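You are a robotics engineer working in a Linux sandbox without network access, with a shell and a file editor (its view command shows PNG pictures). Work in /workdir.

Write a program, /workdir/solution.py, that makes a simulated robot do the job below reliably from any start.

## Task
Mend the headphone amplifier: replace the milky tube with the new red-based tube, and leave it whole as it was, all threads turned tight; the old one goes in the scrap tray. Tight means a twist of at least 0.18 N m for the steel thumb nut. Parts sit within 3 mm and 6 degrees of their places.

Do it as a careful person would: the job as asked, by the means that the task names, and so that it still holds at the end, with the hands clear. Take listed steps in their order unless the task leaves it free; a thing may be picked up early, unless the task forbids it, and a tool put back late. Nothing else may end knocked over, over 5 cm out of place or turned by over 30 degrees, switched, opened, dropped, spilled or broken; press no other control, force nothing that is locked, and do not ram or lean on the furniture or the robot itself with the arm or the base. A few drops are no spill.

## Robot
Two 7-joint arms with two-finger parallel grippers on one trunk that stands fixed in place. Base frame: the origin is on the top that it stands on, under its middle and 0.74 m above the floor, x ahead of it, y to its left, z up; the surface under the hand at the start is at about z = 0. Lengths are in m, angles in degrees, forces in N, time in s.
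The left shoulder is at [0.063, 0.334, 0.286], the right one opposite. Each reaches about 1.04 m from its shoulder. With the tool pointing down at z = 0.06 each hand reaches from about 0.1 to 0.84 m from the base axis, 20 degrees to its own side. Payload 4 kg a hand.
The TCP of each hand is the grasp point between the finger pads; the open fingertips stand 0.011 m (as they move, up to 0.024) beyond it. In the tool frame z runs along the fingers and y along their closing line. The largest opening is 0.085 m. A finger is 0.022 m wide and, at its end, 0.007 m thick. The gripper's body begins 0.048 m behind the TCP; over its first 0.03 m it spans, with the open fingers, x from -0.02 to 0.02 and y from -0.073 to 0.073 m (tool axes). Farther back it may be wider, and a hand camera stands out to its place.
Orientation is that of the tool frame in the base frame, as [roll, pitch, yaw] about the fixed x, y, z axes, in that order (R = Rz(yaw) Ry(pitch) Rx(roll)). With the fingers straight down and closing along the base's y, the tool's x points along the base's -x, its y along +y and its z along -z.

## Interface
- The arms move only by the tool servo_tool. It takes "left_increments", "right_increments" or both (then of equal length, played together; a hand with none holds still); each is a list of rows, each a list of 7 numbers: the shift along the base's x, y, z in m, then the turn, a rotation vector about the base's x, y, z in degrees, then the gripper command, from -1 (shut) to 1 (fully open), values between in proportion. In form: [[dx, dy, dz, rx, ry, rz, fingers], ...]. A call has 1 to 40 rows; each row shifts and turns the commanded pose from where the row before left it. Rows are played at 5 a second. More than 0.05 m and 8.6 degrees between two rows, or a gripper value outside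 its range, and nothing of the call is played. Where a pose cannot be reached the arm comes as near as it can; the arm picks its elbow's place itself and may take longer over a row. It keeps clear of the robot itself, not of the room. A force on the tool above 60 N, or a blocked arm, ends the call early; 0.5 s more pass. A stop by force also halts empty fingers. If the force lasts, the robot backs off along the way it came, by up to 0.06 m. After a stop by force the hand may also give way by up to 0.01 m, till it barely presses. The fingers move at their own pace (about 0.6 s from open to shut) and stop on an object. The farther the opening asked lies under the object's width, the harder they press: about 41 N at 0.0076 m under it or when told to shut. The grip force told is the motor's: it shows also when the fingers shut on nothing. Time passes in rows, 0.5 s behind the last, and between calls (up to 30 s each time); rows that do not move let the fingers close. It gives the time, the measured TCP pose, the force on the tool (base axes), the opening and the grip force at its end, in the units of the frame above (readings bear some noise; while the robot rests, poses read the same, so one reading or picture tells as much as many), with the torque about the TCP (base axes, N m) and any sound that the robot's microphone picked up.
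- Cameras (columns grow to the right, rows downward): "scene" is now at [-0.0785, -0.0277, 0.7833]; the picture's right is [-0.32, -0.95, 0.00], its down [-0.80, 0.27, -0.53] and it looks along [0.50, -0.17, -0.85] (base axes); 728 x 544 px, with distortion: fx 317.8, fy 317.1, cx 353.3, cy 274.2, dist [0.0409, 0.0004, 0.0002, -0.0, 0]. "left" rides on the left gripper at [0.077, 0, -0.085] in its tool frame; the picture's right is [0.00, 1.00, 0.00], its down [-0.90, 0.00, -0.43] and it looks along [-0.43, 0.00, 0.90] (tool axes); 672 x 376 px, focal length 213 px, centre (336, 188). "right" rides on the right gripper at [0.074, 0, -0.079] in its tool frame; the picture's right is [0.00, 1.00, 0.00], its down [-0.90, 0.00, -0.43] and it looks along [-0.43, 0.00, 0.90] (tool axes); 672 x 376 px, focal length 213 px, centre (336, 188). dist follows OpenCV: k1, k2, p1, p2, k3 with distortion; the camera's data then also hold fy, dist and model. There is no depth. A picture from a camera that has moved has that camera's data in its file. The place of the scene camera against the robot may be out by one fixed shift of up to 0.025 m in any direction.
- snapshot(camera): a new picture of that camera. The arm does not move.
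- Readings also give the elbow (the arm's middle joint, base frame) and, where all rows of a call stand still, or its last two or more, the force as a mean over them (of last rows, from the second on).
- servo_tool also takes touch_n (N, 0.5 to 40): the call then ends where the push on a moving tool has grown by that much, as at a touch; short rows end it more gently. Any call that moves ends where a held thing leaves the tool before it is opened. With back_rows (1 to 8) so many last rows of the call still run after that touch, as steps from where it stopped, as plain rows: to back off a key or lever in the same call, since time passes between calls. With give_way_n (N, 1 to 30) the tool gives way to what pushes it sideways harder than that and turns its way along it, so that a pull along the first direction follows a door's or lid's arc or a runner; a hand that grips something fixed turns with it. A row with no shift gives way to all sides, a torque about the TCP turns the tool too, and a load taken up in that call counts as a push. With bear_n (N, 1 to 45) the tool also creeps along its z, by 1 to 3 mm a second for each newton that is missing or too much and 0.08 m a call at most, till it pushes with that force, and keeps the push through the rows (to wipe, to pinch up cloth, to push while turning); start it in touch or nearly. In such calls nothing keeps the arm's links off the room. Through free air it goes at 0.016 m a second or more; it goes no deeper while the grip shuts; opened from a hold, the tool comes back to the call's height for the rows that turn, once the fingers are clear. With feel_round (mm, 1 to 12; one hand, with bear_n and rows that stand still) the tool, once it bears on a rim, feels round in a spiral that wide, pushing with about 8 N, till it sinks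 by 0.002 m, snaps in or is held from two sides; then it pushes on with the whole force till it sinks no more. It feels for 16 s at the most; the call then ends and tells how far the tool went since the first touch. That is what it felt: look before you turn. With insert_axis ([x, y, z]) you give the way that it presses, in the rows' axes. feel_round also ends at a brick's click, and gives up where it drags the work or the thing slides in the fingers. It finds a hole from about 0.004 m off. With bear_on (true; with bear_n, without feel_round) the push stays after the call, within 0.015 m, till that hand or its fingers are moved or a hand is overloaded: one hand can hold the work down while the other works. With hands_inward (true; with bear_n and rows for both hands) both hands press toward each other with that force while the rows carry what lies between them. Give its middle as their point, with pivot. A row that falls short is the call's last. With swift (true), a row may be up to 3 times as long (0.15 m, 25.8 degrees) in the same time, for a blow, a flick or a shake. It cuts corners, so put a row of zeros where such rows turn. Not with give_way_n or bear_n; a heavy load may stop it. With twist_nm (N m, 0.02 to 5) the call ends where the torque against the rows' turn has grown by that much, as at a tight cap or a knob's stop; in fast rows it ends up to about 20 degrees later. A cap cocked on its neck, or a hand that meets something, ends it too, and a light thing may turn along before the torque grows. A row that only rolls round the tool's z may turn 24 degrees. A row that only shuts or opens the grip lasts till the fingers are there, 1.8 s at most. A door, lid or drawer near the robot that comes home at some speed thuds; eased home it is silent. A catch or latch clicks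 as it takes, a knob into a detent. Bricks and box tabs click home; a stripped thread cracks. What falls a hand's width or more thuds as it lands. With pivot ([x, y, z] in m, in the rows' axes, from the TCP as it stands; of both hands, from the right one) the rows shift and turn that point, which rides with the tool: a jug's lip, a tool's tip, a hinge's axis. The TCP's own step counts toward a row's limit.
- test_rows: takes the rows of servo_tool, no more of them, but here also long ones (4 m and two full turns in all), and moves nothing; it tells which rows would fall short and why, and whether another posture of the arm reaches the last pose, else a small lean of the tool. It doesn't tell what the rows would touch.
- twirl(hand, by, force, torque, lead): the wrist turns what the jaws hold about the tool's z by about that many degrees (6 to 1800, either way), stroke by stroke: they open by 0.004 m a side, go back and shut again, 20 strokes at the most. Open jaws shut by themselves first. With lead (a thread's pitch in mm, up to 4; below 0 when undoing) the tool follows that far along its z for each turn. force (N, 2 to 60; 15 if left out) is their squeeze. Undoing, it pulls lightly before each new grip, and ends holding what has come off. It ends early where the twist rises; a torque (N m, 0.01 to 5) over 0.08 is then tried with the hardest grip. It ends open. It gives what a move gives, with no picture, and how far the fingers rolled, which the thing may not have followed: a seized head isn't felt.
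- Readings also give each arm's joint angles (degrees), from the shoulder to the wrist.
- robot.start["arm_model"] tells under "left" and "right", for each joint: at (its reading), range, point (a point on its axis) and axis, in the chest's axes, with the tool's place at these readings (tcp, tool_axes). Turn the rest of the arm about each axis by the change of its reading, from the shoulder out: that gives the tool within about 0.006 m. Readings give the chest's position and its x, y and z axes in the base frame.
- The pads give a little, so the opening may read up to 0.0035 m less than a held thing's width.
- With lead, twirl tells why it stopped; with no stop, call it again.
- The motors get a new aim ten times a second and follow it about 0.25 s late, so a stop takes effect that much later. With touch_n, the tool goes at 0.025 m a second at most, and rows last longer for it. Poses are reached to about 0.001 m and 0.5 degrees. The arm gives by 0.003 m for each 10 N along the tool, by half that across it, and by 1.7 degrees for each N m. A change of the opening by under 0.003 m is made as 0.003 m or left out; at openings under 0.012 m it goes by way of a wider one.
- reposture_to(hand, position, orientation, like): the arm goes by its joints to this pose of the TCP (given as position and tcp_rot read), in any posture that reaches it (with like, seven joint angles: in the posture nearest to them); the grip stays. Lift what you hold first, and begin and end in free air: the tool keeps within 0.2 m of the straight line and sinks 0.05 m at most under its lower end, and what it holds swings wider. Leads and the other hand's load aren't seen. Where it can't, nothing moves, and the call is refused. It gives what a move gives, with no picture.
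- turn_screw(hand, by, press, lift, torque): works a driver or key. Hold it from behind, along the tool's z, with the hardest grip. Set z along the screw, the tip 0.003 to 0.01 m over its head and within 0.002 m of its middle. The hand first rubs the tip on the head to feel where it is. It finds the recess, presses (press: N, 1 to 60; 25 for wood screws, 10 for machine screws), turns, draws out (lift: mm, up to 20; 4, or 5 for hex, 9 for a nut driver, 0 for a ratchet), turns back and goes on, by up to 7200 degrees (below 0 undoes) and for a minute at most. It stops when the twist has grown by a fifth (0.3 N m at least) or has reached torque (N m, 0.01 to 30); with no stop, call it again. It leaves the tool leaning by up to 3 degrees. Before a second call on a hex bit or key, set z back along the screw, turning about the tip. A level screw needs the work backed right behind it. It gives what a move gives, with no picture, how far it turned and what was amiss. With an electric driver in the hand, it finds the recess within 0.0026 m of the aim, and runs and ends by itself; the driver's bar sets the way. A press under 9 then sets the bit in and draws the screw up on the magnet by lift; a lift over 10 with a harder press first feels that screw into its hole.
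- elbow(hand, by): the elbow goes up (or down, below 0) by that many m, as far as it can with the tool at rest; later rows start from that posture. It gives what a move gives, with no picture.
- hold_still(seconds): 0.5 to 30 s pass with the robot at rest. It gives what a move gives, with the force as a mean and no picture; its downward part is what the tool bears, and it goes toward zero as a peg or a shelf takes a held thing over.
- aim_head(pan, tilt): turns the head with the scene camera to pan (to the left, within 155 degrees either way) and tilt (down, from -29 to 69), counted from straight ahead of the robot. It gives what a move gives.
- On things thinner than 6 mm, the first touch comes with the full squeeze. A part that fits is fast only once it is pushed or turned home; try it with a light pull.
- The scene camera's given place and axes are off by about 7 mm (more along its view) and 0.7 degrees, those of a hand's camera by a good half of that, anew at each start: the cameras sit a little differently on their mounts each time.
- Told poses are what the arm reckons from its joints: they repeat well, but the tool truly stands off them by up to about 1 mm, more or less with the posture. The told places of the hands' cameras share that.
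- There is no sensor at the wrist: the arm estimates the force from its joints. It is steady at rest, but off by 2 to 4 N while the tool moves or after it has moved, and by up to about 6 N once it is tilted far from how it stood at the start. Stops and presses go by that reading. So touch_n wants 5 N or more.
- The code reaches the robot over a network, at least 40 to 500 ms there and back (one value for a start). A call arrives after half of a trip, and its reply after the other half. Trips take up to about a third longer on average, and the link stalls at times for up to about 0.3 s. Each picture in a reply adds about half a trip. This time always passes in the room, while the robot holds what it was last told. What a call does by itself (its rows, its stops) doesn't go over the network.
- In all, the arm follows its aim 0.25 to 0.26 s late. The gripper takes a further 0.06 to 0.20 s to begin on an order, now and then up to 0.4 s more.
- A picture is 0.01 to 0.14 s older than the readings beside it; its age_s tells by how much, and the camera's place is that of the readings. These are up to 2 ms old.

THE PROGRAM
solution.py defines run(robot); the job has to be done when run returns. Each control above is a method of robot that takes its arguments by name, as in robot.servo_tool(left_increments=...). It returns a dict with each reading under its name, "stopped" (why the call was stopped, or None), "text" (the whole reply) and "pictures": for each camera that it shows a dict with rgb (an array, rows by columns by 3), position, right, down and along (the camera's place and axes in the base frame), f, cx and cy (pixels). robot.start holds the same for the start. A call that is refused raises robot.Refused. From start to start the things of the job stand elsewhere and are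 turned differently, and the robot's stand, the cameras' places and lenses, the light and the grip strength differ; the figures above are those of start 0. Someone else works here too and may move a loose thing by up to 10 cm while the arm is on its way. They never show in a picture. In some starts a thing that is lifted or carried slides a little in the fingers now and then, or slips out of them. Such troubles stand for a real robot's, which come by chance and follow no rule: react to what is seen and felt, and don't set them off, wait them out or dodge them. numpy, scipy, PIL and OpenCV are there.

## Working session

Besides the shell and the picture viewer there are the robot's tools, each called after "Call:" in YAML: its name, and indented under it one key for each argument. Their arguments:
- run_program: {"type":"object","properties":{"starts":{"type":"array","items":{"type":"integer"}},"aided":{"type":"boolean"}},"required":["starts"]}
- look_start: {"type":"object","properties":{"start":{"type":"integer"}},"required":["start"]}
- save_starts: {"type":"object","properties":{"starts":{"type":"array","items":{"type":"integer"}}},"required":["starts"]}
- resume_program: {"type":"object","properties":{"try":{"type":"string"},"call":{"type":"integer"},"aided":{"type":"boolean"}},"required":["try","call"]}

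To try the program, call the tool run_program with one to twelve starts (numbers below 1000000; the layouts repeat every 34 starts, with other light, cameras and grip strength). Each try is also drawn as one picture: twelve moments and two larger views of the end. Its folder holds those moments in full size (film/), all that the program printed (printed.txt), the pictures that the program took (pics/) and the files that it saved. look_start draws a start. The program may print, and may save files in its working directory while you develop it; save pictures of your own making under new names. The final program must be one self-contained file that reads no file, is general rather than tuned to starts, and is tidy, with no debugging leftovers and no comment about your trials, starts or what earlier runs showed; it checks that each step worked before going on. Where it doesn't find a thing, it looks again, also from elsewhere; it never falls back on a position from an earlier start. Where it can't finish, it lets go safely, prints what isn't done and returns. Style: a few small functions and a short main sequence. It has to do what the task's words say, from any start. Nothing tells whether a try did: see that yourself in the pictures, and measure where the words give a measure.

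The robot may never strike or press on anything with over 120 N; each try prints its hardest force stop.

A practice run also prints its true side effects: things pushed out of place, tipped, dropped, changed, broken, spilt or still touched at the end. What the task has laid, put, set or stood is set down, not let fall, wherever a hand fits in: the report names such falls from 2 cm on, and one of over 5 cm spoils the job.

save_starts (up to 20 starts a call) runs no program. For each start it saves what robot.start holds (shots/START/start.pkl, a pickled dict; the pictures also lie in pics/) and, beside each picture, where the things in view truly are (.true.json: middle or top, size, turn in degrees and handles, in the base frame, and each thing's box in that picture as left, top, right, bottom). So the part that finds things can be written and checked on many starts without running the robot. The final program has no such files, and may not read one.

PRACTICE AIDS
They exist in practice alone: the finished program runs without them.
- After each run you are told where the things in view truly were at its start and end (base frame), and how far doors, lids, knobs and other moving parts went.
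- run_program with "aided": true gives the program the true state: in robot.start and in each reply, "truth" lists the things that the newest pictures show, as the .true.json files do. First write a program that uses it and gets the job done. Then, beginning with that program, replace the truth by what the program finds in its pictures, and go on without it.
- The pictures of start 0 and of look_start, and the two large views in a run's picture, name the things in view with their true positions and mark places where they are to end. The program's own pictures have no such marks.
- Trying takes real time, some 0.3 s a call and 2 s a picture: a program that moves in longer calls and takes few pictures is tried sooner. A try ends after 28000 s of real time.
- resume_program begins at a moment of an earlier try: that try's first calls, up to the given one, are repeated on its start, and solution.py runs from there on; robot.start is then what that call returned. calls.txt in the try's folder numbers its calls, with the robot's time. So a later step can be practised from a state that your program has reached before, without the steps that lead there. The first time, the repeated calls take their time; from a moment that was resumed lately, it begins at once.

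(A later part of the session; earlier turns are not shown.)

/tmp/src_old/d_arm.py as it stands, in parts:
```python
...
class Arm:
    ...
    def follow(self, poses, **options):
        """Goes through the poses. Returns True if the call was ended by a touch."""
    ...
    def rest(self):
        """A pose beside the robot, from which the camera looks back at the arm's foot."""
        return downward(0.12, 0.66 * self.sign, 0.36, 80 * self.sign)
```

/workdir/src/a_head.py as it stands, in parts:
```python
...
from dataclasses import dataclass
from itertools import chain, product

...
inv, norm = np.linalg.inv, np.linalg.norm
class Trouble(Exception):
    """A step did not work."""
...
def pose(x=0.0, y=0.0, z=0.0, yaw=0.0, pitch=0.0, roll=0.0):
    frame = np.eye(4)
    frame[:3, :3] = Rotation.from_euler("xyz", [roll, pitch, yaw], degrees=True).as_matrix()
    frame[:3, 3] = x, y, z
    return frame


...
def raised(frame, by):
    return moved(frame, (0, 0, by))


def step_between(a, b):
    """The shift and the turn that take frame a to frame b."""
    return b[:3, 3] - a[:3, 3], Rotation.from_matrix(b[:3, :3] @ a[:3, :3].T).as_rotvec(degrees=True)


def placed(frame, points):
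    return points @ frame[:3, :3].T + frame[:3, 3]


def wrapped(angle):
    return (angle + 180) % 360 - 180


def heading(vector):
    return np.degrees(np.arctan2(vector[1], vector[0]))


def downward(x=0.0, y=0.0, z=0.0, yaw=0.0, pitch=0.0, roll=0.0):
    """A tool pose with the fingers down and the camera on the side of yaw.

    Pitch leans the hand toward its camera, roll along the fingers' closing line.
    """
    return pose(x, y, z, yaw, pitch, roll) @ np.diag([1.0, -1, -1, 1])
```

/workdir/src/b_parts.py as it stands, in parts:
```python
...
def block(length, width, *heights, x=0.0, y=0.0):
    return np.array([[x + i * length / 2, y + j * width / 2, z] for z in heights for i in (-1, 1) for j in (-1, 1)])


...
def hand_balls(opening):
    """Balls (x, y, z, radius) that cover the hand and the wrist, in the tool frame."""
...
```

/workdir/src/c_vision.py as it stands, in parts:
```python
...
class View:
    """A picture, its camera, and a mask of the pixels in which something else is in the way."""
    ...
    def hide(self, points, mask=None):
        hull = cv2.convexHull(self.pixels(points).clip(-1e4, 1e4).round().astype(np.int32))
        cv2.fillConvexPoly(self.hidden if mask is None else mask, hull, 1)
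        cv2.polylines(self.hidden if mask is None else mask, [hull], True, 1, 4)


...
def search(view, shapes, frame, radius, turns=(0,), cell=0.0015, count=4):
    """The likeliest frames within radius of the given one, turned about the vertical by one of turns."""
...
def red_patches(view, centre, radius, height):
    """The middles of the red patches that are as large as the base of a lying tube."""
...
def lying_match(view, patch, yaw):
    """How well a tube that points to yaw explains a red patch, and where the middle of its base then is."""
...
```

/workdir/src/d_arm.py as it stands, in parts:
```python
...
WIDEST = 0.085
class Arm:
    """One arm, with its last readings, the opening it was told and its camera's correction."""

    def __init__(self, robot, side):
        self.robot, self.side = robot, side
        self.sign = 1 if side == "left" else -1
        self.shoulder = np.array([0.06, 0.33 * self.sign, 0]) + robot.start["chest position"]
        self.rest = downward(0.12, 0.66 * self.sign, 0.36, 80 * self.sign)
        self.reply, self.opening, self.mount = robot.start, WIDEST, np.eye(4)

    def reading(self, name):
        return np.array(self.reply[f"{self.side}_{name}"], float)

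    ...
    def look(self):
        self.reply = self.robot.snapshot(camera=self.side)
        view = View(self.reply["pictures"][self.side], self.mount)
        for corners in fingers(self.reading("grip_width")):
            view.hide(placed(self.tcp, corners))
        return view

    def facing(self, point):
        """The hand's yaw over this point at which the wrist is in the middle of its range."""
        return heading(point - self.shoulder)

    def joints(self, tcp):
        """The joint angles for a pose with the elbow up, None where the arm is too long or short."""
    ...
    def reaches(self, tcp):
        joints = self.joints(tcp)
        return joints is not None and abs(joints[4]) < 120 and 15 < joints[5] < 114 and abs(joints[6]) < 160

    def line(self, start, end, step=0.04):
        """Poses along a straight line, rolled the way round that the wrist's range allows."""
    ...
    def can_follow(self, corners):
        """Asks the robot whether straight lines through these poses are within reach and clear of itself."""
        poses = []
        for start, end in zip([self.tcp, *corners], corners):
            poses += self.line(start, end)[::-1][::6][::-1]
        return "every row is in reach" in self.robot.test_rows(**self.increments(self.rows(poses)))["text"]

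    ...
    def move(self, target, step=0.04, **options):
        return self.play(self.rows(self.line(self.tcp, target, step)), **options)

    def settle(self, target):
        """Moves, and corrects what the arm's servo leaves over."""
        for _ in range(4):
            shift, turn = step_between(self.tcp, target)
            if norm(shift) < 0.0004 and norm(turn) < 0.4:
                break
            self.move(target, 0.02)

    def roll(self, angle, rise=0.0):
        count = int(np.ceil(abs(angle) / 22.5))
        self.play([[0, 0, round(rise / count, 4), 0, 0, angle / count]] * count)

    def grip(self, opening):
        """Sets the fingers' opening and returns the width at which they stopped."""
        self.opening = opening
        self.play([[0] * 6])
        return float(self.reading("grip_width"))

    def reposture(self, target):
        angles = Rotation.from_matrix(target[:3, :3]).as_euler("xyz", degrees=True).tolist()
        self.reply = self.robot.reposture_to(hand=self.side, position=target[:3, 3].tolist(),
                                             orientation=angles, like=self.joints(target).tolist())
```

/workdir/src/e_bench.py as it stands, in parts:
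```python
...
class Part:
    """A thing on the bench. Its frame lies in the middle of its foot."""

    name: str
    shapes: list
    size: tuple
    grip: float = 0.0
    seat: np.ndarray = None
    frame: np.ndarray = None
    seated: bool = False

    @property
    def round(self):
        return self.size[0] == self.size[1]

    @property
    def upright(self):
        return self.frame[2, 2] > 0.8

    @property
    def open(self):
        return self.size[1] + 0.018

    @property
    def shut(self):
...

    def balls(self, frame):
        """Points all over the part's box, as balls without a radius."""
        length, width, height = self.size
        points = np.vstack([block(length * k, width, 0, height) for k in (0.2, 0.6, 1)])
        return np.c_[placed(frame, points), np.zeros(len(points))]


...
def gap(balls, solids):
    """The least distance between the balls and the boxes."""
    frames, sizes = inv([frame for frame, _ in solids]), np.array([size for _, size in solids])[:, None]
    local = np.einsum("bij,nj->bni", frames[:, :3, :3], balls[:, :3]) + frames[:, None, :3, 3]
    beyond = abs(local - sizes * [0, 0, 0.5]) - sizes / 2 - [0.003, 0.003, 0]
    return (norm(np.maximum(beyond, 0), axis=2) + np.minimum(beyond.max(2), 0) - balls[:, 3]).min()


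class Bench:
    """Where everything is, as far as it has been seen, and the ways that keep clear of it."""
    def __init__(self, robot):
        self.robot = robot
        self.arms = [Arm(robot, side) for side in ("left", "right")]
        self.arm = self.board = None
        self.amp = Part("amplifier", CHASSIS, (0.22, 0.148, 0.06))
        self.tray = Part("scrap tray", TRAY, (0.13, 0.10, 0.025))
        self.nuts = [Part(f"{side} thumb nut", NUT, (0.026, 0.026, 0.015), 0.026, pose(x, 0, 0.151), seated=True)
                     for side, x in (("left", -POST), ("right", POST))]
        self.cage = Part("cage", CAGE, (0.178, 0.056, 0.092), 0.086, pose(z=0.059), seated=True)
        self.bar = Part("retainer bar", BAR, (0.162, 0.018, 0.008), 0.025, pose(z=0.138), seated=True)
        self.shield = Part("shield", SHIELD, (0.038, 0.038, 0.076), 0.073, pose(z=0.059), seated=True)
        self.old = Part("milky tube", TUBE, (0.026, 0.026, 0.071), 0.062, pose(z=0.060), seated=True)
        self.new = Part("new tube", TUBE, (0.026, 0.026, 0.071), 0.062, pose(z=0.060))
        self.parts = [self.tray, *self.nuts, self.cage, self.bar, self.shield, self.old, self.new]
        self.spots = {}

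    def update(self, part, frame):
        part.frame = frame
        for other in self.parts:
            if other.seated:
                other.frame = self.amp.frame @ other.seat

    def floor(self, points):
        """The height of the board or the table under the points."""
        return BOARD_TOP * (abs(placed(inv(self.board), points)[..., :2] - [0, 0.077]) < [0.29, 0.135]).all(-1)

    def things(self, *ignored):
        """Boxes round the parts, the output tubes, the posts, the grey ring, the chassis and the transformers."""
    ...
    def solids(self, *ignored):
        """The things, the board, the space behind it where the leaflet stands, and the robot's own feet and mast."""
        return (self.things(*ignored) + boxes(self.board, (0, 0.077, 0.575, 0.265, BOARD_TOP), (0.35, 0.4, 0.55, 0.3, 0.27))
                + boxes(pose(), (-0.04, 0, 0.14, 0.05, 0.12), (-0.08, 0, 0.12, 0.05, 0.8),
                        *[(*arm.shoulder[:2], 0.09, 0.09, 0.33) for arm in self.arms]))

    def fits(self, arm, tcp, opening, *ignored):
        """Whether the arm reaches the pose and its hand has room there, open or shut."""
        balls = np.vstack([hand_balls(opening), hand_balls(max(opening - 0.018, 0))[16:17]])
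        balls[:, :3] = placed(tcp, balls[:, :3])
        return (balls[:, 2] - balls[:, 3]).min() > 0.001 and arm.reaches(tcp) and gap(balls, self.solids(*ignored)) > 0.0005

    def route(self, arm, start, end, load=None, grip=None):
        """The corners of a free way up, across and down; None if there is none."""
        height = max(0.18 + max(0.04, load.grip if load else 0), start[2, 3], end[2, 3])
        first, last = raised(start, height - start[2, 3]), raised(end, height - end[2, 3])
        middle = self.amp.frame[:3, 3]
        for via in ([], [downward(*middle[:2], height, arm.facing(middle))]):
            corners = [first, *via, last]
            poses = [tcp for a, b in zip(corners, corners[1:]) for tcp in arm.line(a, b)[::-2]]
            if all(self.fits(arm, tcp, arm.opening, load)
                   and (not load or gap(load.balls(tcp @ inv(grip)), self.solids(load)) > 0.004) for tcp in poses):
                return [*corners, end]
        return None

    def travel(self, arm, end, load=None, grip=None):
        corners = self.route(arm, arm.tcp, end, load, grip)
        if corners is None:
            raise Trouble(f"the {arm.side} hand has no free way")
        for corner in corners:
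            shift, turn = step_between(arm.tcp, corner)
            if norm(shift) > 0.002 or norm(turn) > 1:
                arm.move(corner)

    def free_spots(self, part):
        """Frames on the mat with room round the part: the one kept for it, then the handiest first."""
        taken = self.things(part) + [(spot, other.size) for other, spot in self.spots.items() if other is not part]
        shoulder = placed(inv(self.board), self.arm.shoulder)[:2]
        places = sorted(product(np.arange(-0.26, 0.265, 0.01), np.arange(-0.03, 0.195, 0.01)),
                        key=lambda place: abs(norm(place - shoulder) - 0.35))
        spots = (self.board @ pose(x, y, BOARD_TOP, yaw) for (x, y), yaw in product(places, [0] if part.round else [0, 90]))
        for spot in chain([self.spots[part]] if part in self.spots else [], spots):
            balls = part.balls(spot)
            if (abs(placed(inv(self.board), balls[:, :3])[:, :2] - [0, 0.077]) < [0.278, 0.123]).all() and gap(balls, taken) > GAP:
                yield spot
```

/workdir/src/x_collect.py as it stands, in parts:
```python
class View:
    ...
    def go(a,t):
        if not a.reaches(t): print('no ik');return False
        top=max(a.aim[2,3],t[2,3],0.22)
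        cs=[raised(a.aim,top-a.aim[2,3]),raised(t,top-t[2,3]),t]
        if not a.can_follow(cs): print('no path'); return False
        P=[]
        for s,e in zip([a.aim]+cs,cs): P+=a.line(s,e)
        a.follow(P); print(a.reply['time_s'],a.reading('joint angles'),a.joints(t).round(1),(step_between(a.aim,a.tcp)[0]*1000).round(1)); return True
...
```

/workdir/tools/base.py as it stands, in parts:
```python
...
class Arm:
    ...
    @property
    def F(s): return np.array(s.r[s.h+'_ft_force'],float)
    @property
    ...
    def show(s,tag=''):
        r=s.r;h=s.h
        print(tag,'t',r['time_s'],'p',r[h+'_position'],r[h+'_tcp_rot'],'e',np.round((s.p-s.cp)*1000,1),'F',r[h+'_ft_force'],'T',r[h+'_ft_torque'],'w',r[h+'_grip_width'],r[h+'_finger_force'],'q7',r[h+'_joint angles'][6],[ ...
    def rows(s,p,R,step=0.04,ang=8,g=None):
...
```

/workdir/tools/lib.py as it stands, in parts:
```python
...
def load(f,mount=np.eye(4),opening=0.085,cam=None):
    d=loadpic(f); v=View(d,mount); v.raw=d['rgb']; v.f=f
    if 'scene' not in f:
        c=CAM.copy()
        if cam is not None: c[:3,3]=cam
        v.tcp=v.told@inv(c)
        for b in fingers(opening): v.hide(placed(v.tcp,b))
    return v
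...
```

View /workdir/view/a.png

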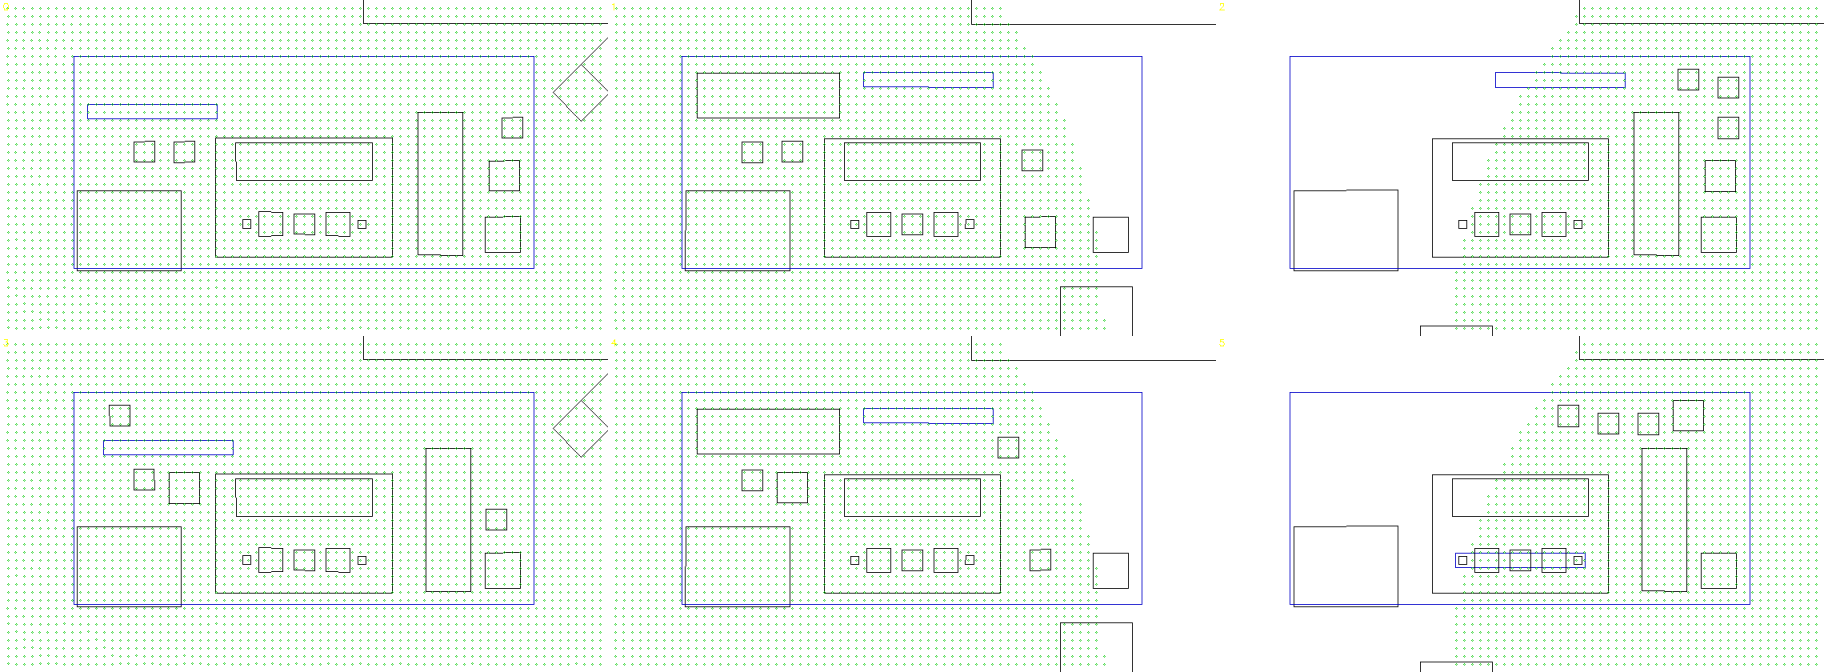

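```bash
cd /workdir && python3 - <<'E'
s=open('src/e_bench.py').read()
s=s[:s.index('    def fits(')]+'''    def fits(self, arm, tcp, opening, *ignored):
        """Whether the arm reaches the pose and its hand has room there."""
        balls = hand_balls(opening)
        balls[:, :3] = placed(tcp, balls[:, :3])
        return (balls[:, 2] - balls[:, 3]).min() > 0.0015 and gap(balls, self.solids(*ignored)) > 0.0015 and arm.reaches(tcp)

    def route(self, arm, start, end, load=None, hold=None):
        """The corners of a free way up, across and down; None if there is none."""
        height = max(0.18 + max(0.04, load.grip if load else 0), start[2, 3], end[2, 3])
        first, last = raised(start, height - start[2, 3]), raised(end, height - end[2, 3])
        middle = self.amp.frame[:3, 3]
        for via in ([], [downward(*middle[:2], height, arm.facing(middle))]):
            corners = [first, *via, last]
            poses = [tcp for a, b in zip(corners, corners[1:]) for tcp in arm.line(a, b)[::-2]]
            if all(self.fits(arm, tcp, 0.05, load)
                   and (not load or gap(load.balls(tcp @ inv(hold)), self.solids(load)) > 0.003) for tcp in poses):
                return [*corners, end]
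        return None

    def travel(self, arm, end):
        corners = self.route(arm, arm.tcp, end, arm.load, arm.hold)
        if corners is None:
            raise Trouble(f"the {arm.side} hand has no free way")
        for corner in corners:
            shift, turn = step_between(arm.tcp, corner)
            if norm(shift) > 0.003 or norm(turn) > 1:
                arm.move(corner)

    def ready(self, arm):
        """A pose high over the table, between the arm's shoulder and the amplifier."""
        yaw = arm.facing(self.amp.frame[:3, 3])
        return pose(*arm.shoulder[:2], 0.34, yaw) @ downward(0.38)

    def use(self, arm):
        """Gives the table to this arm, or to none, and sends the others to their rest."""
        if self.busy not in (arm, None):
            self.travel(self.busy, self.ready(self.busy))
            self.busy.reposture(self.busy.rest)
        if arm not in (self.busy, None):
            arm.reposture(self.ready(arm))
        self.busy = arm

    def free_spots(self, part):
        """Frames on the mat with room round the part: the one kept for it, then the handiest first."""
        taken = self.things(part) + [(spot, other.size) for other, spot in self.spots.items() if other is not part]
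        shoulder = placed(inv(self.board), self.arm.shoulder)[:2]
        places = sorted(product(np.arange(-0.26, 0.265, 0.01), np.arange(-0.03, 0.195, 0.01)),
                        key=lambda place: abs(norm(place - shoulder) - 0.35))
        if part in self.spots and gap(part.balls(self.spots[part]), taken) > 0.008:
            yield self.spots[part]
        for room, (x, y), yaw in product((0.02, 0.008), places, [0] if part.round else [0, 90]):
            spot = pose(x, y, BOARD_TOP, yaw)
            if ((abs(part.balls(spot)[:, :2] - [0, 0.077]) < [0.278, 0.123]).all()
                    and gap(part.balls(self.board @ spot), taken) > room):
                yield self.board @ spot

    def keep_spots(self):
        """Plays the dismantling through in thought, so that the large parts are sure of a place."""
        for part in (self.cage, self.new, self.bar, self.shield):
            for spot in self.free_spots(part):
                hands = [spot @ turn @ downward(z=part.grip) for turn in part.turns]
                if any(self.fits(self.arm, tcp, part.open, part) and self.arm.reaches(raised(tcp, 0.19)) for tcp in hands):
                    self.spots[part] = part.frame = spot
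                    break
        self.update(self.new, None)
'''
s=s.replace("self.arm = self.board = None","self.arm = self.busy = self.board = None")
s=s.replace('''    def balls(self, frame):''','''    @property
    def turns(self):
        """The turns about its own axis that leave it as it is."""
        return [pose(yaw=yaw) for yaw in (0, 180, 90, -90, 30, -30, 60, -60, 120, -120, 150, -150)[:12 if self.round else 2]]

    def balls(self, frame):''')
open('src/e_bench.py','w').write(s)
s=open('src/d_arm.py').read()
s=s.replace("abs(joints[6]) < 160","abs(joints[6]) < 150").replace("        self.reply, self.opening, self.mount = robot.start, WIDEST, np.eye(4)\n","        self.reply, self.opening, self.mount = robot.start, WIDEST, np.eye(4)\n        self.load = self.hold = None\n")
s=s.replace('''"""One arm, with its last readings, the opening it was told and its camera's correction."""''','''"""One arm: its last readings, its camera's correction, its load and the TCP's pose in the load's frame."""''')
open('src/d_arm.py','w').write(s)
s=open('src/a_head.py').read().replace("import chain, product","import islice, product"); open('src/a_head.py','w').write(s)
E
cat > src/f_finding.py <<'E'


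# ---------------------------------------------------------------- finding things

def masked(bench, view, part):
    """The view with everything masked that stands higher than the part."""
    top = part.balls(part.frame)[:, 2].max()
    for frame, size in bench.things(part):
        if frame[2, 3] + size[2] > top + 0.004:
            view.hide(placed(frame, block(*size[:2], max(top - frame[2, 3], 0), size[2])))
    return view


def standing(bench, view, part, radius):
    """The upright frame near the part's last one that fits the picture best, and how well it does."""
    slack = (0.004, 0.004, 0, 0, 0, 0 if part.round else 3)
    last = part.frame if part.upright else pose(*part.frame[:2, 3], bench.floor(part.frame[:3, 3]))
    best = fit([view], part.shapes, last, slack)
    if best[2] < 0.55 and radius:
        for frame in search(view, part.shapes, last, radius, (0,) if part.round else np.arange(-90, 90, 3)):
            frame[2, 3] = 0 if part is bench.amp else bench.floor(frame[:3, 3])
            found = fit([view], part.shapes, frame, slack)
            if found[2] > best[2] and (part is bench.amp or gap(part.balls(raised(found[0], 0.002)), bench.things(part)) > -0.008):
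                best = found
    return best[0], best[2]


def resting(bench, base, yaw):
    """The frame of a tube that lies with its base's middle over this point, perhaps across the board's edge."""
    along = np.arange(-0.017, 0.05, 0.002)
    radii = np.select([along < -0.0095, along < 0.0095], [0.009, 0.0145], 0.013)
    least = bench.floor(placed(pose(*base, yaw), along[:, None] * [1, 0, 0])) + radii
    slope = min(np.arange(-0.3, 0.3, 0.02), key=lambda slope: (least - slope * (along - 0.016)).max())
    return pose(*base[:2], (least - slope * along).max(), yaw, 90 - np.degrees(slope)) @ pose(z=-0.0175)


def lying(bench, view, centre, radius):
    """The frames of the lying red-based tubes in the picture, each with how well it fits."""
    eye = (view.told @ view.mount)[:3, 3]
    for frame, size in bench.things(bench.new):
        view.hide(placed(frame, block(*size[:2], 0, size[2])))
    for patch in red_patches(view, centre, radius, 0.019):
        patch = patch + (eye - patch) * (bench.floor(patch) - 0.005) / (eye[2] - patch[2])
        for x, y, length, width in ((0, -0.056, 0.58, 0.005), (0, 0.21, 0.58, 0.005), (-0.288, 0.077, 0.005, 0.27), (0.288, 0.077, 0.005, 0.27)):
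            view.hide(placed(bench.board, block(length, width, 0, BOARD_TOP, x=x, y=y)))
        matches = {yaw: lying_match(view, patch, yaw) for yaw in range(0, 360, 3)}
        yaw = max(matches, key=lambda yaw: matches[yaw][0] + 0.25 * matches[yaw][1])
        yield resting(bench, matches[yaw][2], yaw), min(matches[yaw][:2])


def locate(bench, arm, part, radius=0.13):
    """Looks for the part round its last place. Returns whether it was seen."""
    part = bench.amp if part.seated else part
    view = masked(bench, arm.look(), part)
    frame, support = standing(bench, view, part, radius)
    if part is bench.new and support < 0.45:
        frame, support = max(lying(bench, view, part.frame[:3, 3], radius), key=lambda found: found[1], default=(None, 0))
    if support > 0.3:
        bench.update(part, frame)
    return support > 0.3


def lookouts(bench, arm, point):
    """Poses that the arm can go to and from which its camera sees the point."""
    for back, yaw in product((0.03, 0.09, 0.14), (0, 120, -120, 60, -60)):
        tcp = downward(*point[:2], 0.22, arm.facing(point) + yaw) @ pose(x=-back)
        corners = bench.route(arm, arm.tcp if arm is bench.busy else bench.ready(arm), tcp)
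        if corners:
            bench.use(arm)
            if arm.can_follow(corners):
                yield tcp


def find(bench, part):
    """Looks for the part from one side after the other."""
    for arm in sorted(bench.arms, key=lambda arm: arm is not bench.arm):
        for count, tcp in enumerate(islice(lookouts(bench, arm, part.frame[:3, 3]), 4)):
            bench.travel(arm, tcp)
            if locate(bench, arm, part, 0.13 + 0.05 * count):
                return True
    return False


def scene_views(robot):
    for pan in (0, 35, -35):
        robot.aim_head(pan=pan, tilt=69)
        yield View(robot.snapshot(camera="scene")["pictures"]["scene"])


def survey(bench):
    """Finds the amplifier, first with the head and then with the better arm, whose camera it calibrates."""
    whole = NUTS_ON + CAGE_ON + CHASSIS + MAT
    for arm in bench.arms:
        arm.reposture(arm.rest)
    views = [arm.look() for arm in bench.arms]
    for scene in scene_views(bench.robot):
        rough = search(scene, NUTS_ON + CHASSIS + MAT, pose(0.35), 0.5, np.arange(0, 360, 3), 0.005, 2)
        frame, _, support = max((fit([scene], whole, frame, (0.01, 0.01, 0, 0, 0, 3)) for frame in rough), key=lambda found: found[2])
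        bench.board = frame
        bench.update(bench.amp, frame)
        bench.arm = arm = min(bench.arms, key=lambda arm: abs(norm(frame[:2, 3] - arm.shoulder[:2]) - 0.44))
        if support < 0.4:
            continue
        bench.use(arm)
        close = []
        for x, y, z, yaw in ((0, 0.02, 0.3, 0), (-0.04, 0, 0.23, -100), (0.08, 0.06, 0.23, 100), (0.06, 0, 0.23, 0)):
            point = placed(frame, np.array([x, y, z]))
            bench.travel(arm, downward(*point, arm.facing(point) + yaw))
            close.append(arm.look())
            if len(close) == 1:
                frame = search(close[0], whole, frame, 0.04, np.arange(-4, 5), 0.002, 1)[0]
        frame, mount, support = fit(close, whole, frame, (0.01, 0.01, 0, 0, 0, 3), (0.004, 0.004, 0.008, 0.7, 0.7, 0.7),
                                    (10, 8, 6, 4, 3, 2, 1.5, 1.5))
        if support > 0.5:
            arm.mount = arm.mount @ mount
            for view in close:
                view.mount = arm.mount
            bench.board, bench.tray.frame = frame, frame @ pose(-0.218, -0.008, BOARD_TOP)
            bench.update(bench.amp, frame)
            return close + [scene] + views
        bench.use(None)
    raise Trouble("the amplifier was not found")


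def more_views(bench):
    """Further pictures of the table, from the head and from both hands."""
    bench.use(None)
    yield from scene_views(bench.robot)
    for arm, x, y in product(bench.arms, (-0.35, 0, 0.35), (-0.12, 0.15)):
        for tcp in islice(lookouts(bench, arm, placed(bench.board, np.array([x, y, 0]))), 1):
            bench.travel(arm, tcp)
            yield arm.look()


def find_new_tube(bench, views):
    """Goes through the pictures for red patches, and looks at each from close by."""
    tried = []
    for view in chain(views, more_views(bench)):
        for frame, _ in sorted(lying(bench, view, bench.board[:3, 3], 0.6), key=lambda found: -found[1]):
            if all(norm(frame[:3, 3] - point) > 0.05 for point in tried):
                tried.append(frame[:3, 3])
                bench.new.frame = frame
                if find(bench, bench.new):
                    return
                bench.new.frame = None
    raise Trouble("the new tube was not found")
E
cat > src/g_handling.py <<'E'


# ---------------------------------------------------------------- handling

PECKS = [pose(x / 1000, y / 1000) for x, y in ((0, 0), (0, 0), (1.5, 0), (-1.5, 0), (0, 1.5), (0, -1.5), (3, 0), (-3, 0),
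                                              (1.5, 1.5), (-1.5, 1.5), (-1.5, -1.5), (1.5, -1.5), (0, 3), (0, -3))]


def holds(bench, arm, part):
    """The poses of the TCP, in the part's frame, in which the arm can take it."""
    if part.upright:
        families = [[turn @ downward(z=part.grip)] for turn in part.turns]
    else:
        families = [[pose(yaw=spin) @ pose(z=0.046, pitch=-lean) @ downward(z=back, yaw=yaw) for back in np.arange(0.014, 0.0211, 0.001)]
                    for spin, lean, yaw in product((0, 10, -10, 20, -20), (45, 55, 38, 90, 75, 105, 120, 135), (0, 180))]
    for family in families:
        yield from islice((hold for hold in family
                           if all(bench.fits(arm, part.frame @ hold, opening, part) for opening in (part.open, part.size[1]))), 1)


def plan(bench, arm, part, goals):
    """The first goal to which the arm can bring the part, and the hold for that; None if there is none."""
    start = arm.tcp if arm is bench.busy else bench.ready(arm)
    ways = [(hold, bench.route(arm, start, part.frame @ hold)) for hold in holds(bench, arm, part)]
    ways = [(hold, there) for hold, there in ways if there]
    ignored, refused = (part, bench.tray) if part is bench.old else (part,), 0
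    for goal in goals if ways else []:
        for hold, there in ways:
            back = bench.fits(arm, goal @ hold, part.open, *ignored) and bench.route(arm, there[-1], goal @ hold, part, hold)
            if back and refused < 30:
                bench.use(arm)
                if arm.can_follow(there + back):
                    return goal, hold
                refused += 1
    return None


def approach(bench, arm, part, hold):
    """Comes down on the part with open fingers, looking on the way. Returns False if it is no longer where it was."""
    arm.grip(part.open)
    bench.travel(arm, raised(part.frame @ hold, 0.09))
    for height in (0.04, 0):
        before = part.frame
        if not locate(bench, arm, part):
            if not find(bench, part):
                raise Trouble(f"the {part.name} was not found")
            return False
        shift, turn = step_between(before, part.frame)
        if norm(shift) > 0.008 or norm(turn) > 15 or not bench.fits(arm, part.frame @ hold, part.open - 0.004, part):
            return False
        arm.settle(raised(part.frame @ hold, 0.04))
    if arm.move(part.frame @ hold, 0.005, touch_n=8):
        return False
    arm.settle(part.frame @ hold)
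    return True


def close_on(arm, part):
    """Shuts the fingers and tells whether the part is between them."""
    if abs(arm.grip(part.shut) - part.size[1]) > 0.0045:
        arm.grip(part.open)
        return False
    arm.load, arm.hold = part, inv(part.frame) @ arm.tcp
    return True


def let_go(bench, arm, frame):
    """Leaves the load at this frame and lifts the hand clear of it."""
    part, arm.load = arm.load, None
    bench.update(part, frame)
    arm.grip(part.open)
    arm.move(raised(arm.tcp, 0.06), 0.02)


def set_down(bench, arm, goal):
    """Lowers the load until it touches, and lets go."""
    part = arm.load
    bench.travel(arm, raised(goal @ arm.hold, 0.03))
    if not arm.move(raised(goal @ arm.hold, -0.012), 0.003, touch_n=6):
        raise Trouble(f"the {part.name} touched nothing")
    frame = arm.tcp @ inv(arm.hold)
    let_go(bench, arm, raised(frame, goal[2, 3] - frame[2, 3]))


def line_up(bench, arm, seat, height, sag=0.003):
    """Looks at the load and at the amplifier, and brings the load to this height over a frame in the amplifier's."""
    part, view = arm.load, arm.look()
    frame, _, support = fit([view], part.shapes, arm.tcp @ inv(arm.hold), (0.003, 0.003, sag, 0, 0, 0 if part.round else 1))
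    if support > 0.3:
        arm.hold = inv(frame) @ arm.tcp
    part.frame = arm.tcp @ inv(arm.hold)
    frame, support = standing(bench, masked(bench, view, bench.amp), bench.amp, 0)
    if support > 0.3:
        bench.update(bench.amp, frame)
    arm.settle(raised(bench.amp.frame @ seat @ arm.hold, height))


def put_in(bench, arm, goal):
    """Lowers the load into its seat; where it catches, lifts it and tries again a little to the side."""
    part, seat = arm.load, inv(bench.amp.frame) @ goal
    bench.travel(arm, raised(goal @ arm.hold, 0.175 - goal[2, 3]))
    line_up(bench, arm, seat, 0.172 - goal[2, 3])
    if arm.move(raised(bench.amp.frame @ seat @ arm.hold, part.entry + 0.008), 0.004, touch_n=6):
        arm.move(raised(arm.tcp, 0.008))
    for peck in PECKS:
        line_up(bench, arm, seat @ peck, (arm.tcp @ inv(arm.hold))[2, 3] - goal[2, 3])
        home = raised(bench.amp.frame @ seat @ peck @ arm.hold, -0.015)
        arm.move(home, 0.003, touch_n=22 if part is bench.new else 7)
        if (arm.tcp @ inv(arm.hold))[2, 3] - goal[2, 3] < 0.0045:
            part.seated = True
            return let_go(bench, arm, goal)
        arm.move(raised(arm.tcp, 0.01))
    raise Trouble(f"the {part.name} does not go into its place")


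def take(bench, part, goals, arm=None):
    """Takes hold of the part so that it can be brought to one of the goals, and returns that goal."""
    arm = arm or bench.arm
    for _ in range(8):
        found = plan(bench, arm, part, goals(bench, part))
        if found is None:
            return None
        if approach(bench, arm, part, found[1]) and close_on(arm, part):
            return found[0]
    raise Trouble(f"the {part.name} could not be gripped")


def on_the_mat(bench, part):
    return (spot @ turn for spot in islice(bench.free_spots(part), 400) for turn in part.turns)


def in_its_seat(bench, part):
    return (bench.amp.frame @ part.seat @ turn for turn in part.turns)


def in_the_tray(bench, part):
    return (bench.tray.frame @ pose(z=0.004 + 0.0095 * np.sin(np.radians(tilt)), yaw=yaw) @ pose(x=-0.03, pitch=tilt) @ turn
            for tilt, yaw, turn in product((60, 52, 45, 35), (0, 180, 30, 150, -30, -150, 60, 120, -60, -120, 90, -90), part.turns[:2]))


def laid_on_the_mat(bench, part):
    """Lying frames from which the working arm can stand the tube up."""
    for spot in islice(bench.free_spots(Part("", [], (0.1, 0.1, 0.03))), 0, 400, 5):
        for turn in (0, 30, -30, 60, -60):
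            frame = pose(*spot[:2, 3], BOARD_TOP + 0.014, bench.arm.facing(spot[:3, 3]) + 180 + turn, 90) @ pose(z=-0.0355)
            if bench.fits(bench.arm, frame @ pose(z=0.046, pitch=-45) @ downward(z=0.024, yaw=180), part.open, part):
                yield frame


def stand_up(bench, tube):
    """Stands the tube on its pins on the mat, if need be after laying it down where the working arm has room."""
    for _ in range(6):
        if tube.upright:
            return
        for arm, goals in [(bench.arm, on_the_mat), *product(sorted(bench.arms, key=lambda arm: arm is not bench.arm), [laid_on_the_mat])]:
            goal = take(bench, tube, goals, arm)
            if goal is not None:
                set_down(bench, arm, goal)
                break
        if goal is None or not find(bench, tube):
            break
    raise Trouble("the new tube could not be stood up")


def lift_out(arm, part):
    part.seated = False
    arm.move(raised(arm.tcp, 0.025), 0.004)


def take_off(bench, part, goals=on_the_mat):
    goal = take(bench, part, goals)
    if goal is None:
        raise Trouble(f"there is no way to move the {part.name}")
    if part in bench.nuts:
        unscrew(bench, bench.arm, part)
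    lift_out(bench.arm, part)
    set_down(bench, bench.arm, goal)


def put_on(bench, part):
    goal = take(bench, part, in_its_seat)
    if goal is None:
        raise Trouble(f"there is no way to move the {part.name}")
    line_up(bench, bench.arm, inv(bench.amp.frame) @ part.frame, 0, 0) if 0 else None
    view = bench.arm.look()
    frame, _, support = fit([view], part.shapes, part.frame, (0.003, 0.003, 0, 0, 0, 0 if part.round else 2))
    if support > 0.3:
        bench.arm.hold = inv(frame) @ bench.arm.tcp
    (screw_on if part in bench.nuts else put_in)(bench, bench.arm, goal)


# ---------------------------------------------------------------- the thumb nuts

PITCH, THREAD, TIGHT = 0.001, 0.0062, 0.25


def over_post(bench, arm, nut, height, yaw):
    point = raised(bench.amp.frame @ nut.seat, nut.grip + height)[:3, 3]
    return downward(*point, arm.facing(point) + yaw)


def regrip(bench, arm, nut, height, yaw, squeeze=None):
    """Opens the fingers, rolls the hand to this yaw from the middle of its range, and grips the nut anew."""
    target = over_post(bench, arm, nut, height, yaw)
    arm.grip(nut.open)
    arm.roll(yaw - wrapped(heading(arm.tcp[:3, 0]) - arm.facing(target[:3, 3])))
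    arm.settle(target)
    if arm.grip(nut.shut if squeeze is None else squeeze) < nut.size[1] - 0.004:
        raise Trouble(f"the {nut.name} is not on its post")


def comes_free(arm):
    """Pulls lightly and tells whether the hand could follow."""
    before = arm.tcp
    arm.move(raised(before, 0.0045 + max(arm.reading("ft_force")[2], 0) / 2000))
    return arm.tcp[2, 3] - before[2, 3] > 0.0025


def unscrew(bench, arm, nut):
    for stroke in range(24):
        regrip(bench, arm, nut, min(stroke * PITCH / 2, THREAD), -90)
        arm.roll(180, PITCH / 2)
        if stroke >= 10 and comes_free(arm):
            arm.hold = downward(z=nut.grip)
            return
    raise Trouble(f"the {nut.name} does not come off")


def screw_on(bench, arm, goal):
    nut = arm.load
    start = over_post(bench, arm, nut, 0.022, 125)
    seat = inv(bench.amp.frame) @ raised(start, -0.022) @ inv(arm.hold)
    seat[:3, 3] = nut.seat[:3, 3]
    bench.travel(arm, start)
    for peck in PECKS:
        line_up(bench, arm, seat @ peck, 0.016, 0.001)
        arm.move(raised(arm.tcp, -0.02), 0.002, touch_n=6)
        arm.roll(-250, -0.001)
        if not comes_free(arm):
            break
        arm.move(raised(arm.tcp, 0.008))
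        arm.roll(250)
    else:
        raise Trouble(f"the {nut.name} does not catch its thread")
    nut.seated, tight = True, 0
    for stroke in range(2, 22):
        height = max(THREAD - stroke * PITCH / 2, 0)
        if height > 0.001:
            regrip(bench, arm, nut, height, 90)
            arm.roll(-180, -PITCH / 2)
            continue
        regrip(bench, arm, nut, height, 60, 0.0)
        twists = []
        for _ in range(12):
            arm.roll(-10)
            twists.append(arm.reading("ft_torque")[2])
        tight += np.mean(sorted(twists)[-3:]) > TIGHT
        print("twist", stroke, np.round(twists, 2))
        if tight == 2:
            return let_go(bench, arm, goal)
    raise Trouble(f"the {nut.name} does not get tight")
E
cat > src/h_main.py <<'E'


# ---------------------------------------------------------------- the job

def mend(bench):
    views = survey(bench)
    bench.keep_spots()
    find_new_tube(bench, views)
    stand_up(bench, bench.new)
    for part in (*bench.nuts, bench.cage, bench.bar, bench.shield):
        take_off(bench, part)
    find(bench, bench.tray)
    take_off(bench, bench.old, in_the_tray)
    bench.old.frame = None
    for part in (bench.new, bench.shield, bench.bar, bench.cage, *bench.nuts):
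        put_on(bench, part)


def run(robot):
    bench = Bench(robot)
    try:
        mend(bench)
    except (Trouble, robot.Refused) as trouble:
        print("Not done:", trouble)
E
python3 - <<'E'
import os
os.chdir('/workdir')
s=open('src/a_head.py').read().replace("import islice, product","import chain, islice, product"); open('src/a_head.py','w').write(s)
s=open('src/e_bench.py').read()
s=s.replace("    seat: np.ndarray = None\n","    seat: np.ndarray = None\n    entry: float = 0.0\n")
s=s.replace("0.086, pose(z=0.059), seated","0.086, pose(z=0.059), 0.011, seated").replace("pose(z=0.138), seated","pose(z=0.138), 0.021, seated").replace("0.073, pose(z=0.059), seated","0.073, pose(z=0.059), 0.028, seated").replace("0.062, pose(z=0.060))","0.062, pose(z=0.060), 0.008)")
open('src/e_bench.py','w').write(s)
s=open('src/g_handling.py').read().replace("    line_up(bench, bench.arm, inv(bench.amp.frame) @ part.frame, 0, 0) if 0 else None\n",""); open('src/g_handling.py','w').write(s)
E
python3 - <<'E'
import json,glob
d=json.load(open(glob.glob('/workdir/shots/0/pics/*scene.true.json')[0]))
print(d if not isinstance(d,list) else [ {k:v for k,v in t.items() if k!='box'} for t in d])
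E
```

```text
{'time_s': 0.0, 'things': [{'name': 'tube shield', 'centre': [0.366, -0.129, 0.097], 'size': [0.038, 0.038, 0.076], 'yaw': 135.0, 'tilt': 0, 'foot_top_z': [0.059, 0.135]}, {'name': 'tube cage', 'centre': [0.366, -0.129, 0.105], 'size': [0.178, 0.056, 0.092], 'yaw': 135.0, 'tilt': 0, 'foot_top_z': [0.059, 0.151], 'box': [299, 225, 356, 305]}, {'name': 'output tube', 'centre': [0.395, -0.159, 0.096], 'size': [0.029, 0.029, 0.071], 'yaw': 135.0, 'tilt': 0, 'foot_top_z': [0.06, 0.131]}, {'name': 'output tube', 'centre': [0.336, -0.1, 0.096], 'size': [0.029, 0.029, 0.071], 'yaw': 135.0, 'tilt': 0, 'foot_top_z': [0.06, 0.131]}, {'name': 'red-based tube', 'centre': [0.315, 0.068, 0.014], 'size': [0.029, 0.029, 0.071], 'yaw': -23.0, 'tilt': 92, 'foot_top_z': [-0.004, 0.032], 'box': [249, 313, 278, 326]}, {'name': 'steel thumb nut', 'centre': [0.416, -0.18, 0.158], 'size': [0.026, 0.026, 0.015], 'yaw': 135.0, 'tilt': 0, 'foot_top_z': [0.151, 0.166], 'box': [337, 225, 348, 236]}, {'name': 'steel thumb nut', 'centre': [0.315, -0.078, 0.158], 'size': [0.026, 0.026, 0.015], 'yaw': 135.0, 'tilt': 0, 'foot_top_z': [0.151, 0.166], 'box': [307, 268, 319, 280]}, {'name': 'scrap', 'top': [0.525, -0.278, 0.014], 'size': [0.124, 0.094], 'yaw': 135.0}, {'name': 'headphone amplifier', 'centre': [0.343, -0.152, 0.085], 'size': [0.22, 0.15, 0.149], 'yaw': 135.0, 'tilt': 0, 'foot_top_z': [0.01, 0.159], 'box': [295, 247, 384, 331]}, {'name': 'blue tape carton', 'centre': [0.279, -0.583, 0.009], 'size': [0.135, 0.135, 0.018], 'yaw': 132.0, 'tilt': 0, 'foot_top_z': [0.0, 0.018], 'box': [461, 238, 490, 283]}, {'name': 'scrap tray', 'centre': [0.525, -0.278, 0.023], 'size': [0.13, 0.1, 0.025], 'yaw': 135.0, 'tilt': 0, 'foot_top_z': [0.01, 0.035], 'box': [344, 205, 386, 247]}, {'name': 'red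 tape carton', 'centre': [0.389, -0.7, 0.009], 'size': [0.135, 0.135, 0.018], 'yaw': 139.0, 'tilt': 0, 'foot_top_z': [0.0, 0.018]}, {'name': 'black project board', 'centre': [0.311, -0.184, 0.011], 'size': [0.58, 0.27, 0.022], 'yaw': 135.0, 'tilt': 0, 'foot_top_z': [0.0, 0.022], 'box': [252, 219, 438, 424]}]}
```

```bash
cd /workdir && cat > src/x_debug.py <<'E'


# ================================================================ development hooks
import time as _time, traceback as _tb, pickle as _pickle
np.set_printoptions(precision=4, suppress=True, linewidth=200)
_LOG = open("log.txt", "w")
_S = {"n": 0, "t": 0, "truth": [], "bench": None}
def log(*a):
    print(f"[{_S['n']} {_S['t']:.0f}]", *a, file=_LOG, flush=True)
_STD = ('time_s', 'left_', 'right_', 'chest', 'head pan', 'left joints', 'right joints', 'truth', 'every row')
class _Proxy:
    def __init__(s, r): s._r = r; s.start = r.start; s.Refused = r.Refused
    def __getattr__(s, name):
        def call(**k):
            r = getattr(s._r, name)(**k); _S["n"] += 1; _S["t"] = r.get("time_s", _S["t"])
            if "truth" in r and r.get("pictures"): _S["truth"] = r["truth"]
            extra = [l[:200] for l in r["text"].split("\n") if not l.startswith(_STD) and name != "snapshot"]
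            if extra:
                h = "left" if "left_increments" in k else "right"
                log("   !", name, extra, r.get(h + "_position"), r.get(h + "_ft_force"), r.get(h + "_grip_width"))
            return r
        return call
_NAMES = {"amplifier": "headphone amplifier", "scrap tray": "scrap tray", "cage": "tube cage", "retainer bar": "retainer bar", "shield": "tube shield",
          "milky tube": "milky tube", "new tube": "red-based tube", "left thumb nut": "steel thumb nut", "right thumb nut": "steel thumb nut"}
def _sh(f): return None if f is None else np.r_[f[:3, 3] * 1000, Rotation.from_matrix(f[:3, :3]).as_euler("xyz", degrees=True)].round(1)
def _loc(f): return None if f is None else _sh(inv(_S["bench"].board) @ f)
def _err(part, frame):
    c = placed(frame, np.array([0, 0.032, 0.0845] if part.name == "amplifier" else [0, 0, part.size[2] / 2]))
    ts = [t for t in _S["truth"] if t["name"] == _NAMES[part.name] and "centre" in t]
    if not ts: return "no truth"
    t = min(ts, key=lambda t: norm(t["centre"] - c))
    return f"err {((c - t['centre']) * 1000).round(1)} yaw {wrapped(heading(frame[:3, 0]) - t['yaw']):.1f} tilt {t['tilt']}/{np.degrees(np.arccos(min(frame[2, 2], 1))):.0f}"
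def _wrap(name, before=None, after=None):
    f = globals()[name]
    def g(*a, **k):
        if before: before(*a, **k)
        t = _time.process_time(); r = f(*a, **k)
        if after: after(r, _time.process_time() - t, *a, **k)
        return r
    globals()[name] = g
def _fit_after(r, dt, views, shapes, frame, *a, **k):
    b = _S["bench"]
    for arm in b.arms:
        if arm.load and arm.load.shapes is shapes: log("     held", arm.load.name, f"sup {r[2]:.2f}", "d", (placed(inv(arm.tcp), r[0][:3, 3]) - placed(inv(arm.tcp), frame[:3, 3])).round(4) * 1000, _err(arm.load, r[0]), "w", arm.reading("grip_width"))
    if len(views) > 1: log("survey", _sh(r[0]), _sh(r[1]), round(r[2], 2))
_wrap("fit", after=_fit_after)
_wrap("standing", after=lambda r, dt, b, v, part, radius: log("     standing", part.name, f"sup {r[1]:.2f}", _loc(r[0]), _err(part, r[0]), f"cpu {dt:.1f}"))
_lying = lying
def lying(bench, *a):
    for frame, score in _lying(bench, *a):
        log("     lying", f"{score:.2f}", _loc(frame), f"head {heading(frame[:3, 2]):.0f}", _err(bench.new, frame)); yield frame, score
_wrap("plan", after=lambda r, dt, b, arm, part, goals: log("  plan", arm.side, part.name, None if r is None else (_loc(r[0]), _sh(r[1])), f"cpu {dt:.1f}"))
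_wrap("approach", after=lambda r, dt, b, arm, part, hold: log("  approach", part.name, r, "q", arm.reading("joint angles"), "F", arm.reading("ft_force")))
_wrap("close_on", after=lambda r, dt, arm, part: log("  close", part.name, r, arm.reading("grip_width"), arm.reading("finger_force")))
_wrap("let_go", before=lambda b, arm, frame: log("  let go", arm.load.name, _loc(arm.tcp @ inv(arm.hold)), "F", arm.reading("ft_force"), "w", arm.reading("grip_width")))
_wrap("line_up", after=lambda r, dt, b, arm, *a: log("   lined up", _sh(inv(b.amp.frame) @ arm.tcp @ inv(arm.hold))))
_wrap("comes_free", after=lambda r, dt, arm: log("   free?", r, round(arm.tcp[2, 3], 4), arm.reading("ft_force")))
for _n in ("take_off", "put_on", "stand_up", "find"):
    _wrap(_n, before=lambda b, part, *a, _n=_n: log(_n.upper(), part.name))
_print = print
def print(*a, **k):
    if k: return _print(*a, **k)
    log("PRINT", *a)
    if a[0] != "twist": _print(*a)
_Bench = Bench
def Bench(robot):
    _S["bench"] = _Bench(robot); return _S["bench"]
_run = run
def run(robot):
    try:
        _run(_Proxy(robot))
    except Exception:
        log(_tb.format_exc()); _print(_tb.format_exc()[-400:])
    _print("end", _S["n"], round(_S["t"]))
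E
cat > tools/build.sh <<'E'
#!/bin/sh
cd /workdir
if [ "$1" = final ]; then cat src/[a-h]_*.py > solution.py; else cat src/[a-h]_*.py src/x_debug.py > solution.py; fi
python3 -m pyflakes solution.py 2>/dev/null; python3 -m py_compile solution.py; rm -rf __pycache__; wc -l solution.py
E
chmod +x tools/build.sh; tools/build.sh
```

```text
1097 solution.py
```

Call:
run_program:
  starts: [0]
  aided: true

```text
start 0: the program ran to its end; ended at 17 s after 3 calls; force stops 0; side effects: none; picture: runs/022_start0/film.png
truly, at the start (base frame, m): tube shield middle [0.366, -0.129, 0.097], turned 135.0 degrees; tube cage middle [0.366, -0.129, 0.105], turned 135.0 degrees; output tube middle [0.395, -0.159, 0.096], turned 135.0 degrees; output tube middle [0.336, -0.1, 0.096], turned 135.0 degrees; red-based tube middle [0.315, 0.068, 0.014], turned -23.0 degrees; steel thumb nut middle [0.416, -0.18, 0.158], turned 135.0 degrees; steel thumb nut middle [0.315, -0.078, 0.158], turned 135.0 degrees; scrap top [0.525, -0.278, 0.014], turned 135.0 degrees; headphone amplifier middle [0.343, -0.152, 0.085], turned 135.0 degrees; blue tape carton middle [0.279, -0.583, 0.009], turned 132.0 degrees; scrap tray middle [0.525, -0.278, 0.023], turned 135.0 degrees; red tape carton middle [0.389, -0.7, 0.009], turned 139.0 degrees; black project board middle [0.311, -0.184, 0.011], turned 135.0 degrees
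truly, at the end (base frame, m): tube cage middle [0.366, -0.129, 0.105], turned 135.0 degrees; red-based tube middle [0.315, 0.068, 0.014], turned -23.0 degrees; steel thumb nut middle [0.416, -0.18, 0.158], turned 135.0 degrees; steel thumb nut middle [0.315, -0.078, 0.158], turned 135.0 degrees; scrap top [0.525, -0.278, 0.014], turned 135.0 degrees; blue tape carton middle [0.279, -0.583, 0.009], turned 132.0 degrees; red tape carton middle [0.389, -0.7, 0.009], turned 139.0 degrees
s = [arm.look() for arm in bench.arms]
             ~~~~~~~~^^
  File "solution.py", line 334, in look
    for corners in fingers(self.reading("grip_width")):
                           ~~~~~~~~~~~~^^^^^^^^^^^^^^
  File "solution.py", line 325, in reading
    return np.array(self.reply[f"{self.side}_{name}"], float)
                    ~~~~~~~~~~^^^^^^^^^^^^^^^^^^^^^^^
KeyError: 'left_grip_width'

end 3 16
```

```bash
cd /workdir && python3 - <<'E'
s=open('src/d_arm.py').read()
s=s.replace('''        self.reply = self.robot.snapshot(camera=self.side)
        view = View(self.reply["pictures"][self.side], self.mount)
''','''        view = View(self.robot.snapshot(camera=self.side)["pictures"][self.side], self.mount)
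''')
open('src/d_arm.py','w').write(s)
s=open('src/x_debug.py').read()
s=s.replace('''"w", arm.reading("grip_width"))
    if len''','''"w", arm.reading("grip_width"), "cam", _sh(inv(arm.tcp) @ views[0].told))
    if len''')
open('src/x_debug.py','w').write(s)
E
tools/build.sh; wc -l src/*
```

```text
1096 solution.py
   63 src/a_head.py
   76 src/b_parts.py
  165 src/c_vision.py
  121 src/d_arm.py
  167 src/e_bench.py
  146 src/f_finding.py
  260 src/g_handling.py
   24 src/h_main.py
   33 src/x_collect.py
   74 src/x_debug.py
 1129 total
```

Call:
run_program:
  starts: [0]
  aided: true

```text
start 0: the program ran to its end; ended at 50 s after 21 calls; force stops 0; side effects: none; picture: runs/023_start0/film.png
truly, at the start (base frame, m): tube shield middle [0.366, -0.129, 0.097], turned 135.0 degrees; tube cage middle [0.366, -0.129, 0.105], turned 135.0 degrees; output tube middle [0.395, -0.159, 0.096], turned 135.0 degrees; output tube middle [0.336, -0.1, 0.096], turned 135.0 degrees; red-based tube middle [0.315, 0.068, 0.014], turned -23.0 degrees; steel thumb nut middle [0.416, -0.18, 0.158], turned 135.0 degrees; steel thumb nut middle [0.315, -0.078, 0.158], turned 135.0 degrees; scrap top [0.525, -0.278, 0.014], turned 135.0 degrees; headphone amplifier middle [0.343, -0.152, 0.085], turned 135.0 degrees; blue tape carton middle [0.279, -0.583, 0.009], turned 132.0 degrees; scrap tray middle [0.525, -0.278, 0.023], turned 135.0 degrees; red tape carton middle [0.389, -0.7, 0.009], turned 139.0 degrees; black project board middle [0.311, -0.184, 0.011], turned 135.0 degrees
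truly, at the end (base frame, m): tube shield middle [0.366, -0.129, 0.097], turned 135.0 degrees; tube cage middle [0.366, -0.129, 0.105], turned 135.0 degrees; output tube middle [0.395, -0.159, 0.096], turned 135.0 degrees; red-based tube middle [0.315, 0.068, 0.014], turned -23.0 degrees; steel thumb nut middle [0.416, -0.18, 0.158], turned 135.0 degrees; steel thumb nut middle [0.315, -0.078, 0.158], turned 135.0 degrees; scrap top [0.525, -0.278, 0.014], turned 135.0 degrees; headphone amplifier middle [0.343, -0.152, 0.085], turned 135.0 degrees; black project board middle [0.311, -0.184, 0.011], turned 135.0 degrees
Not done: the new tube could not be stood up
end 21 49
```

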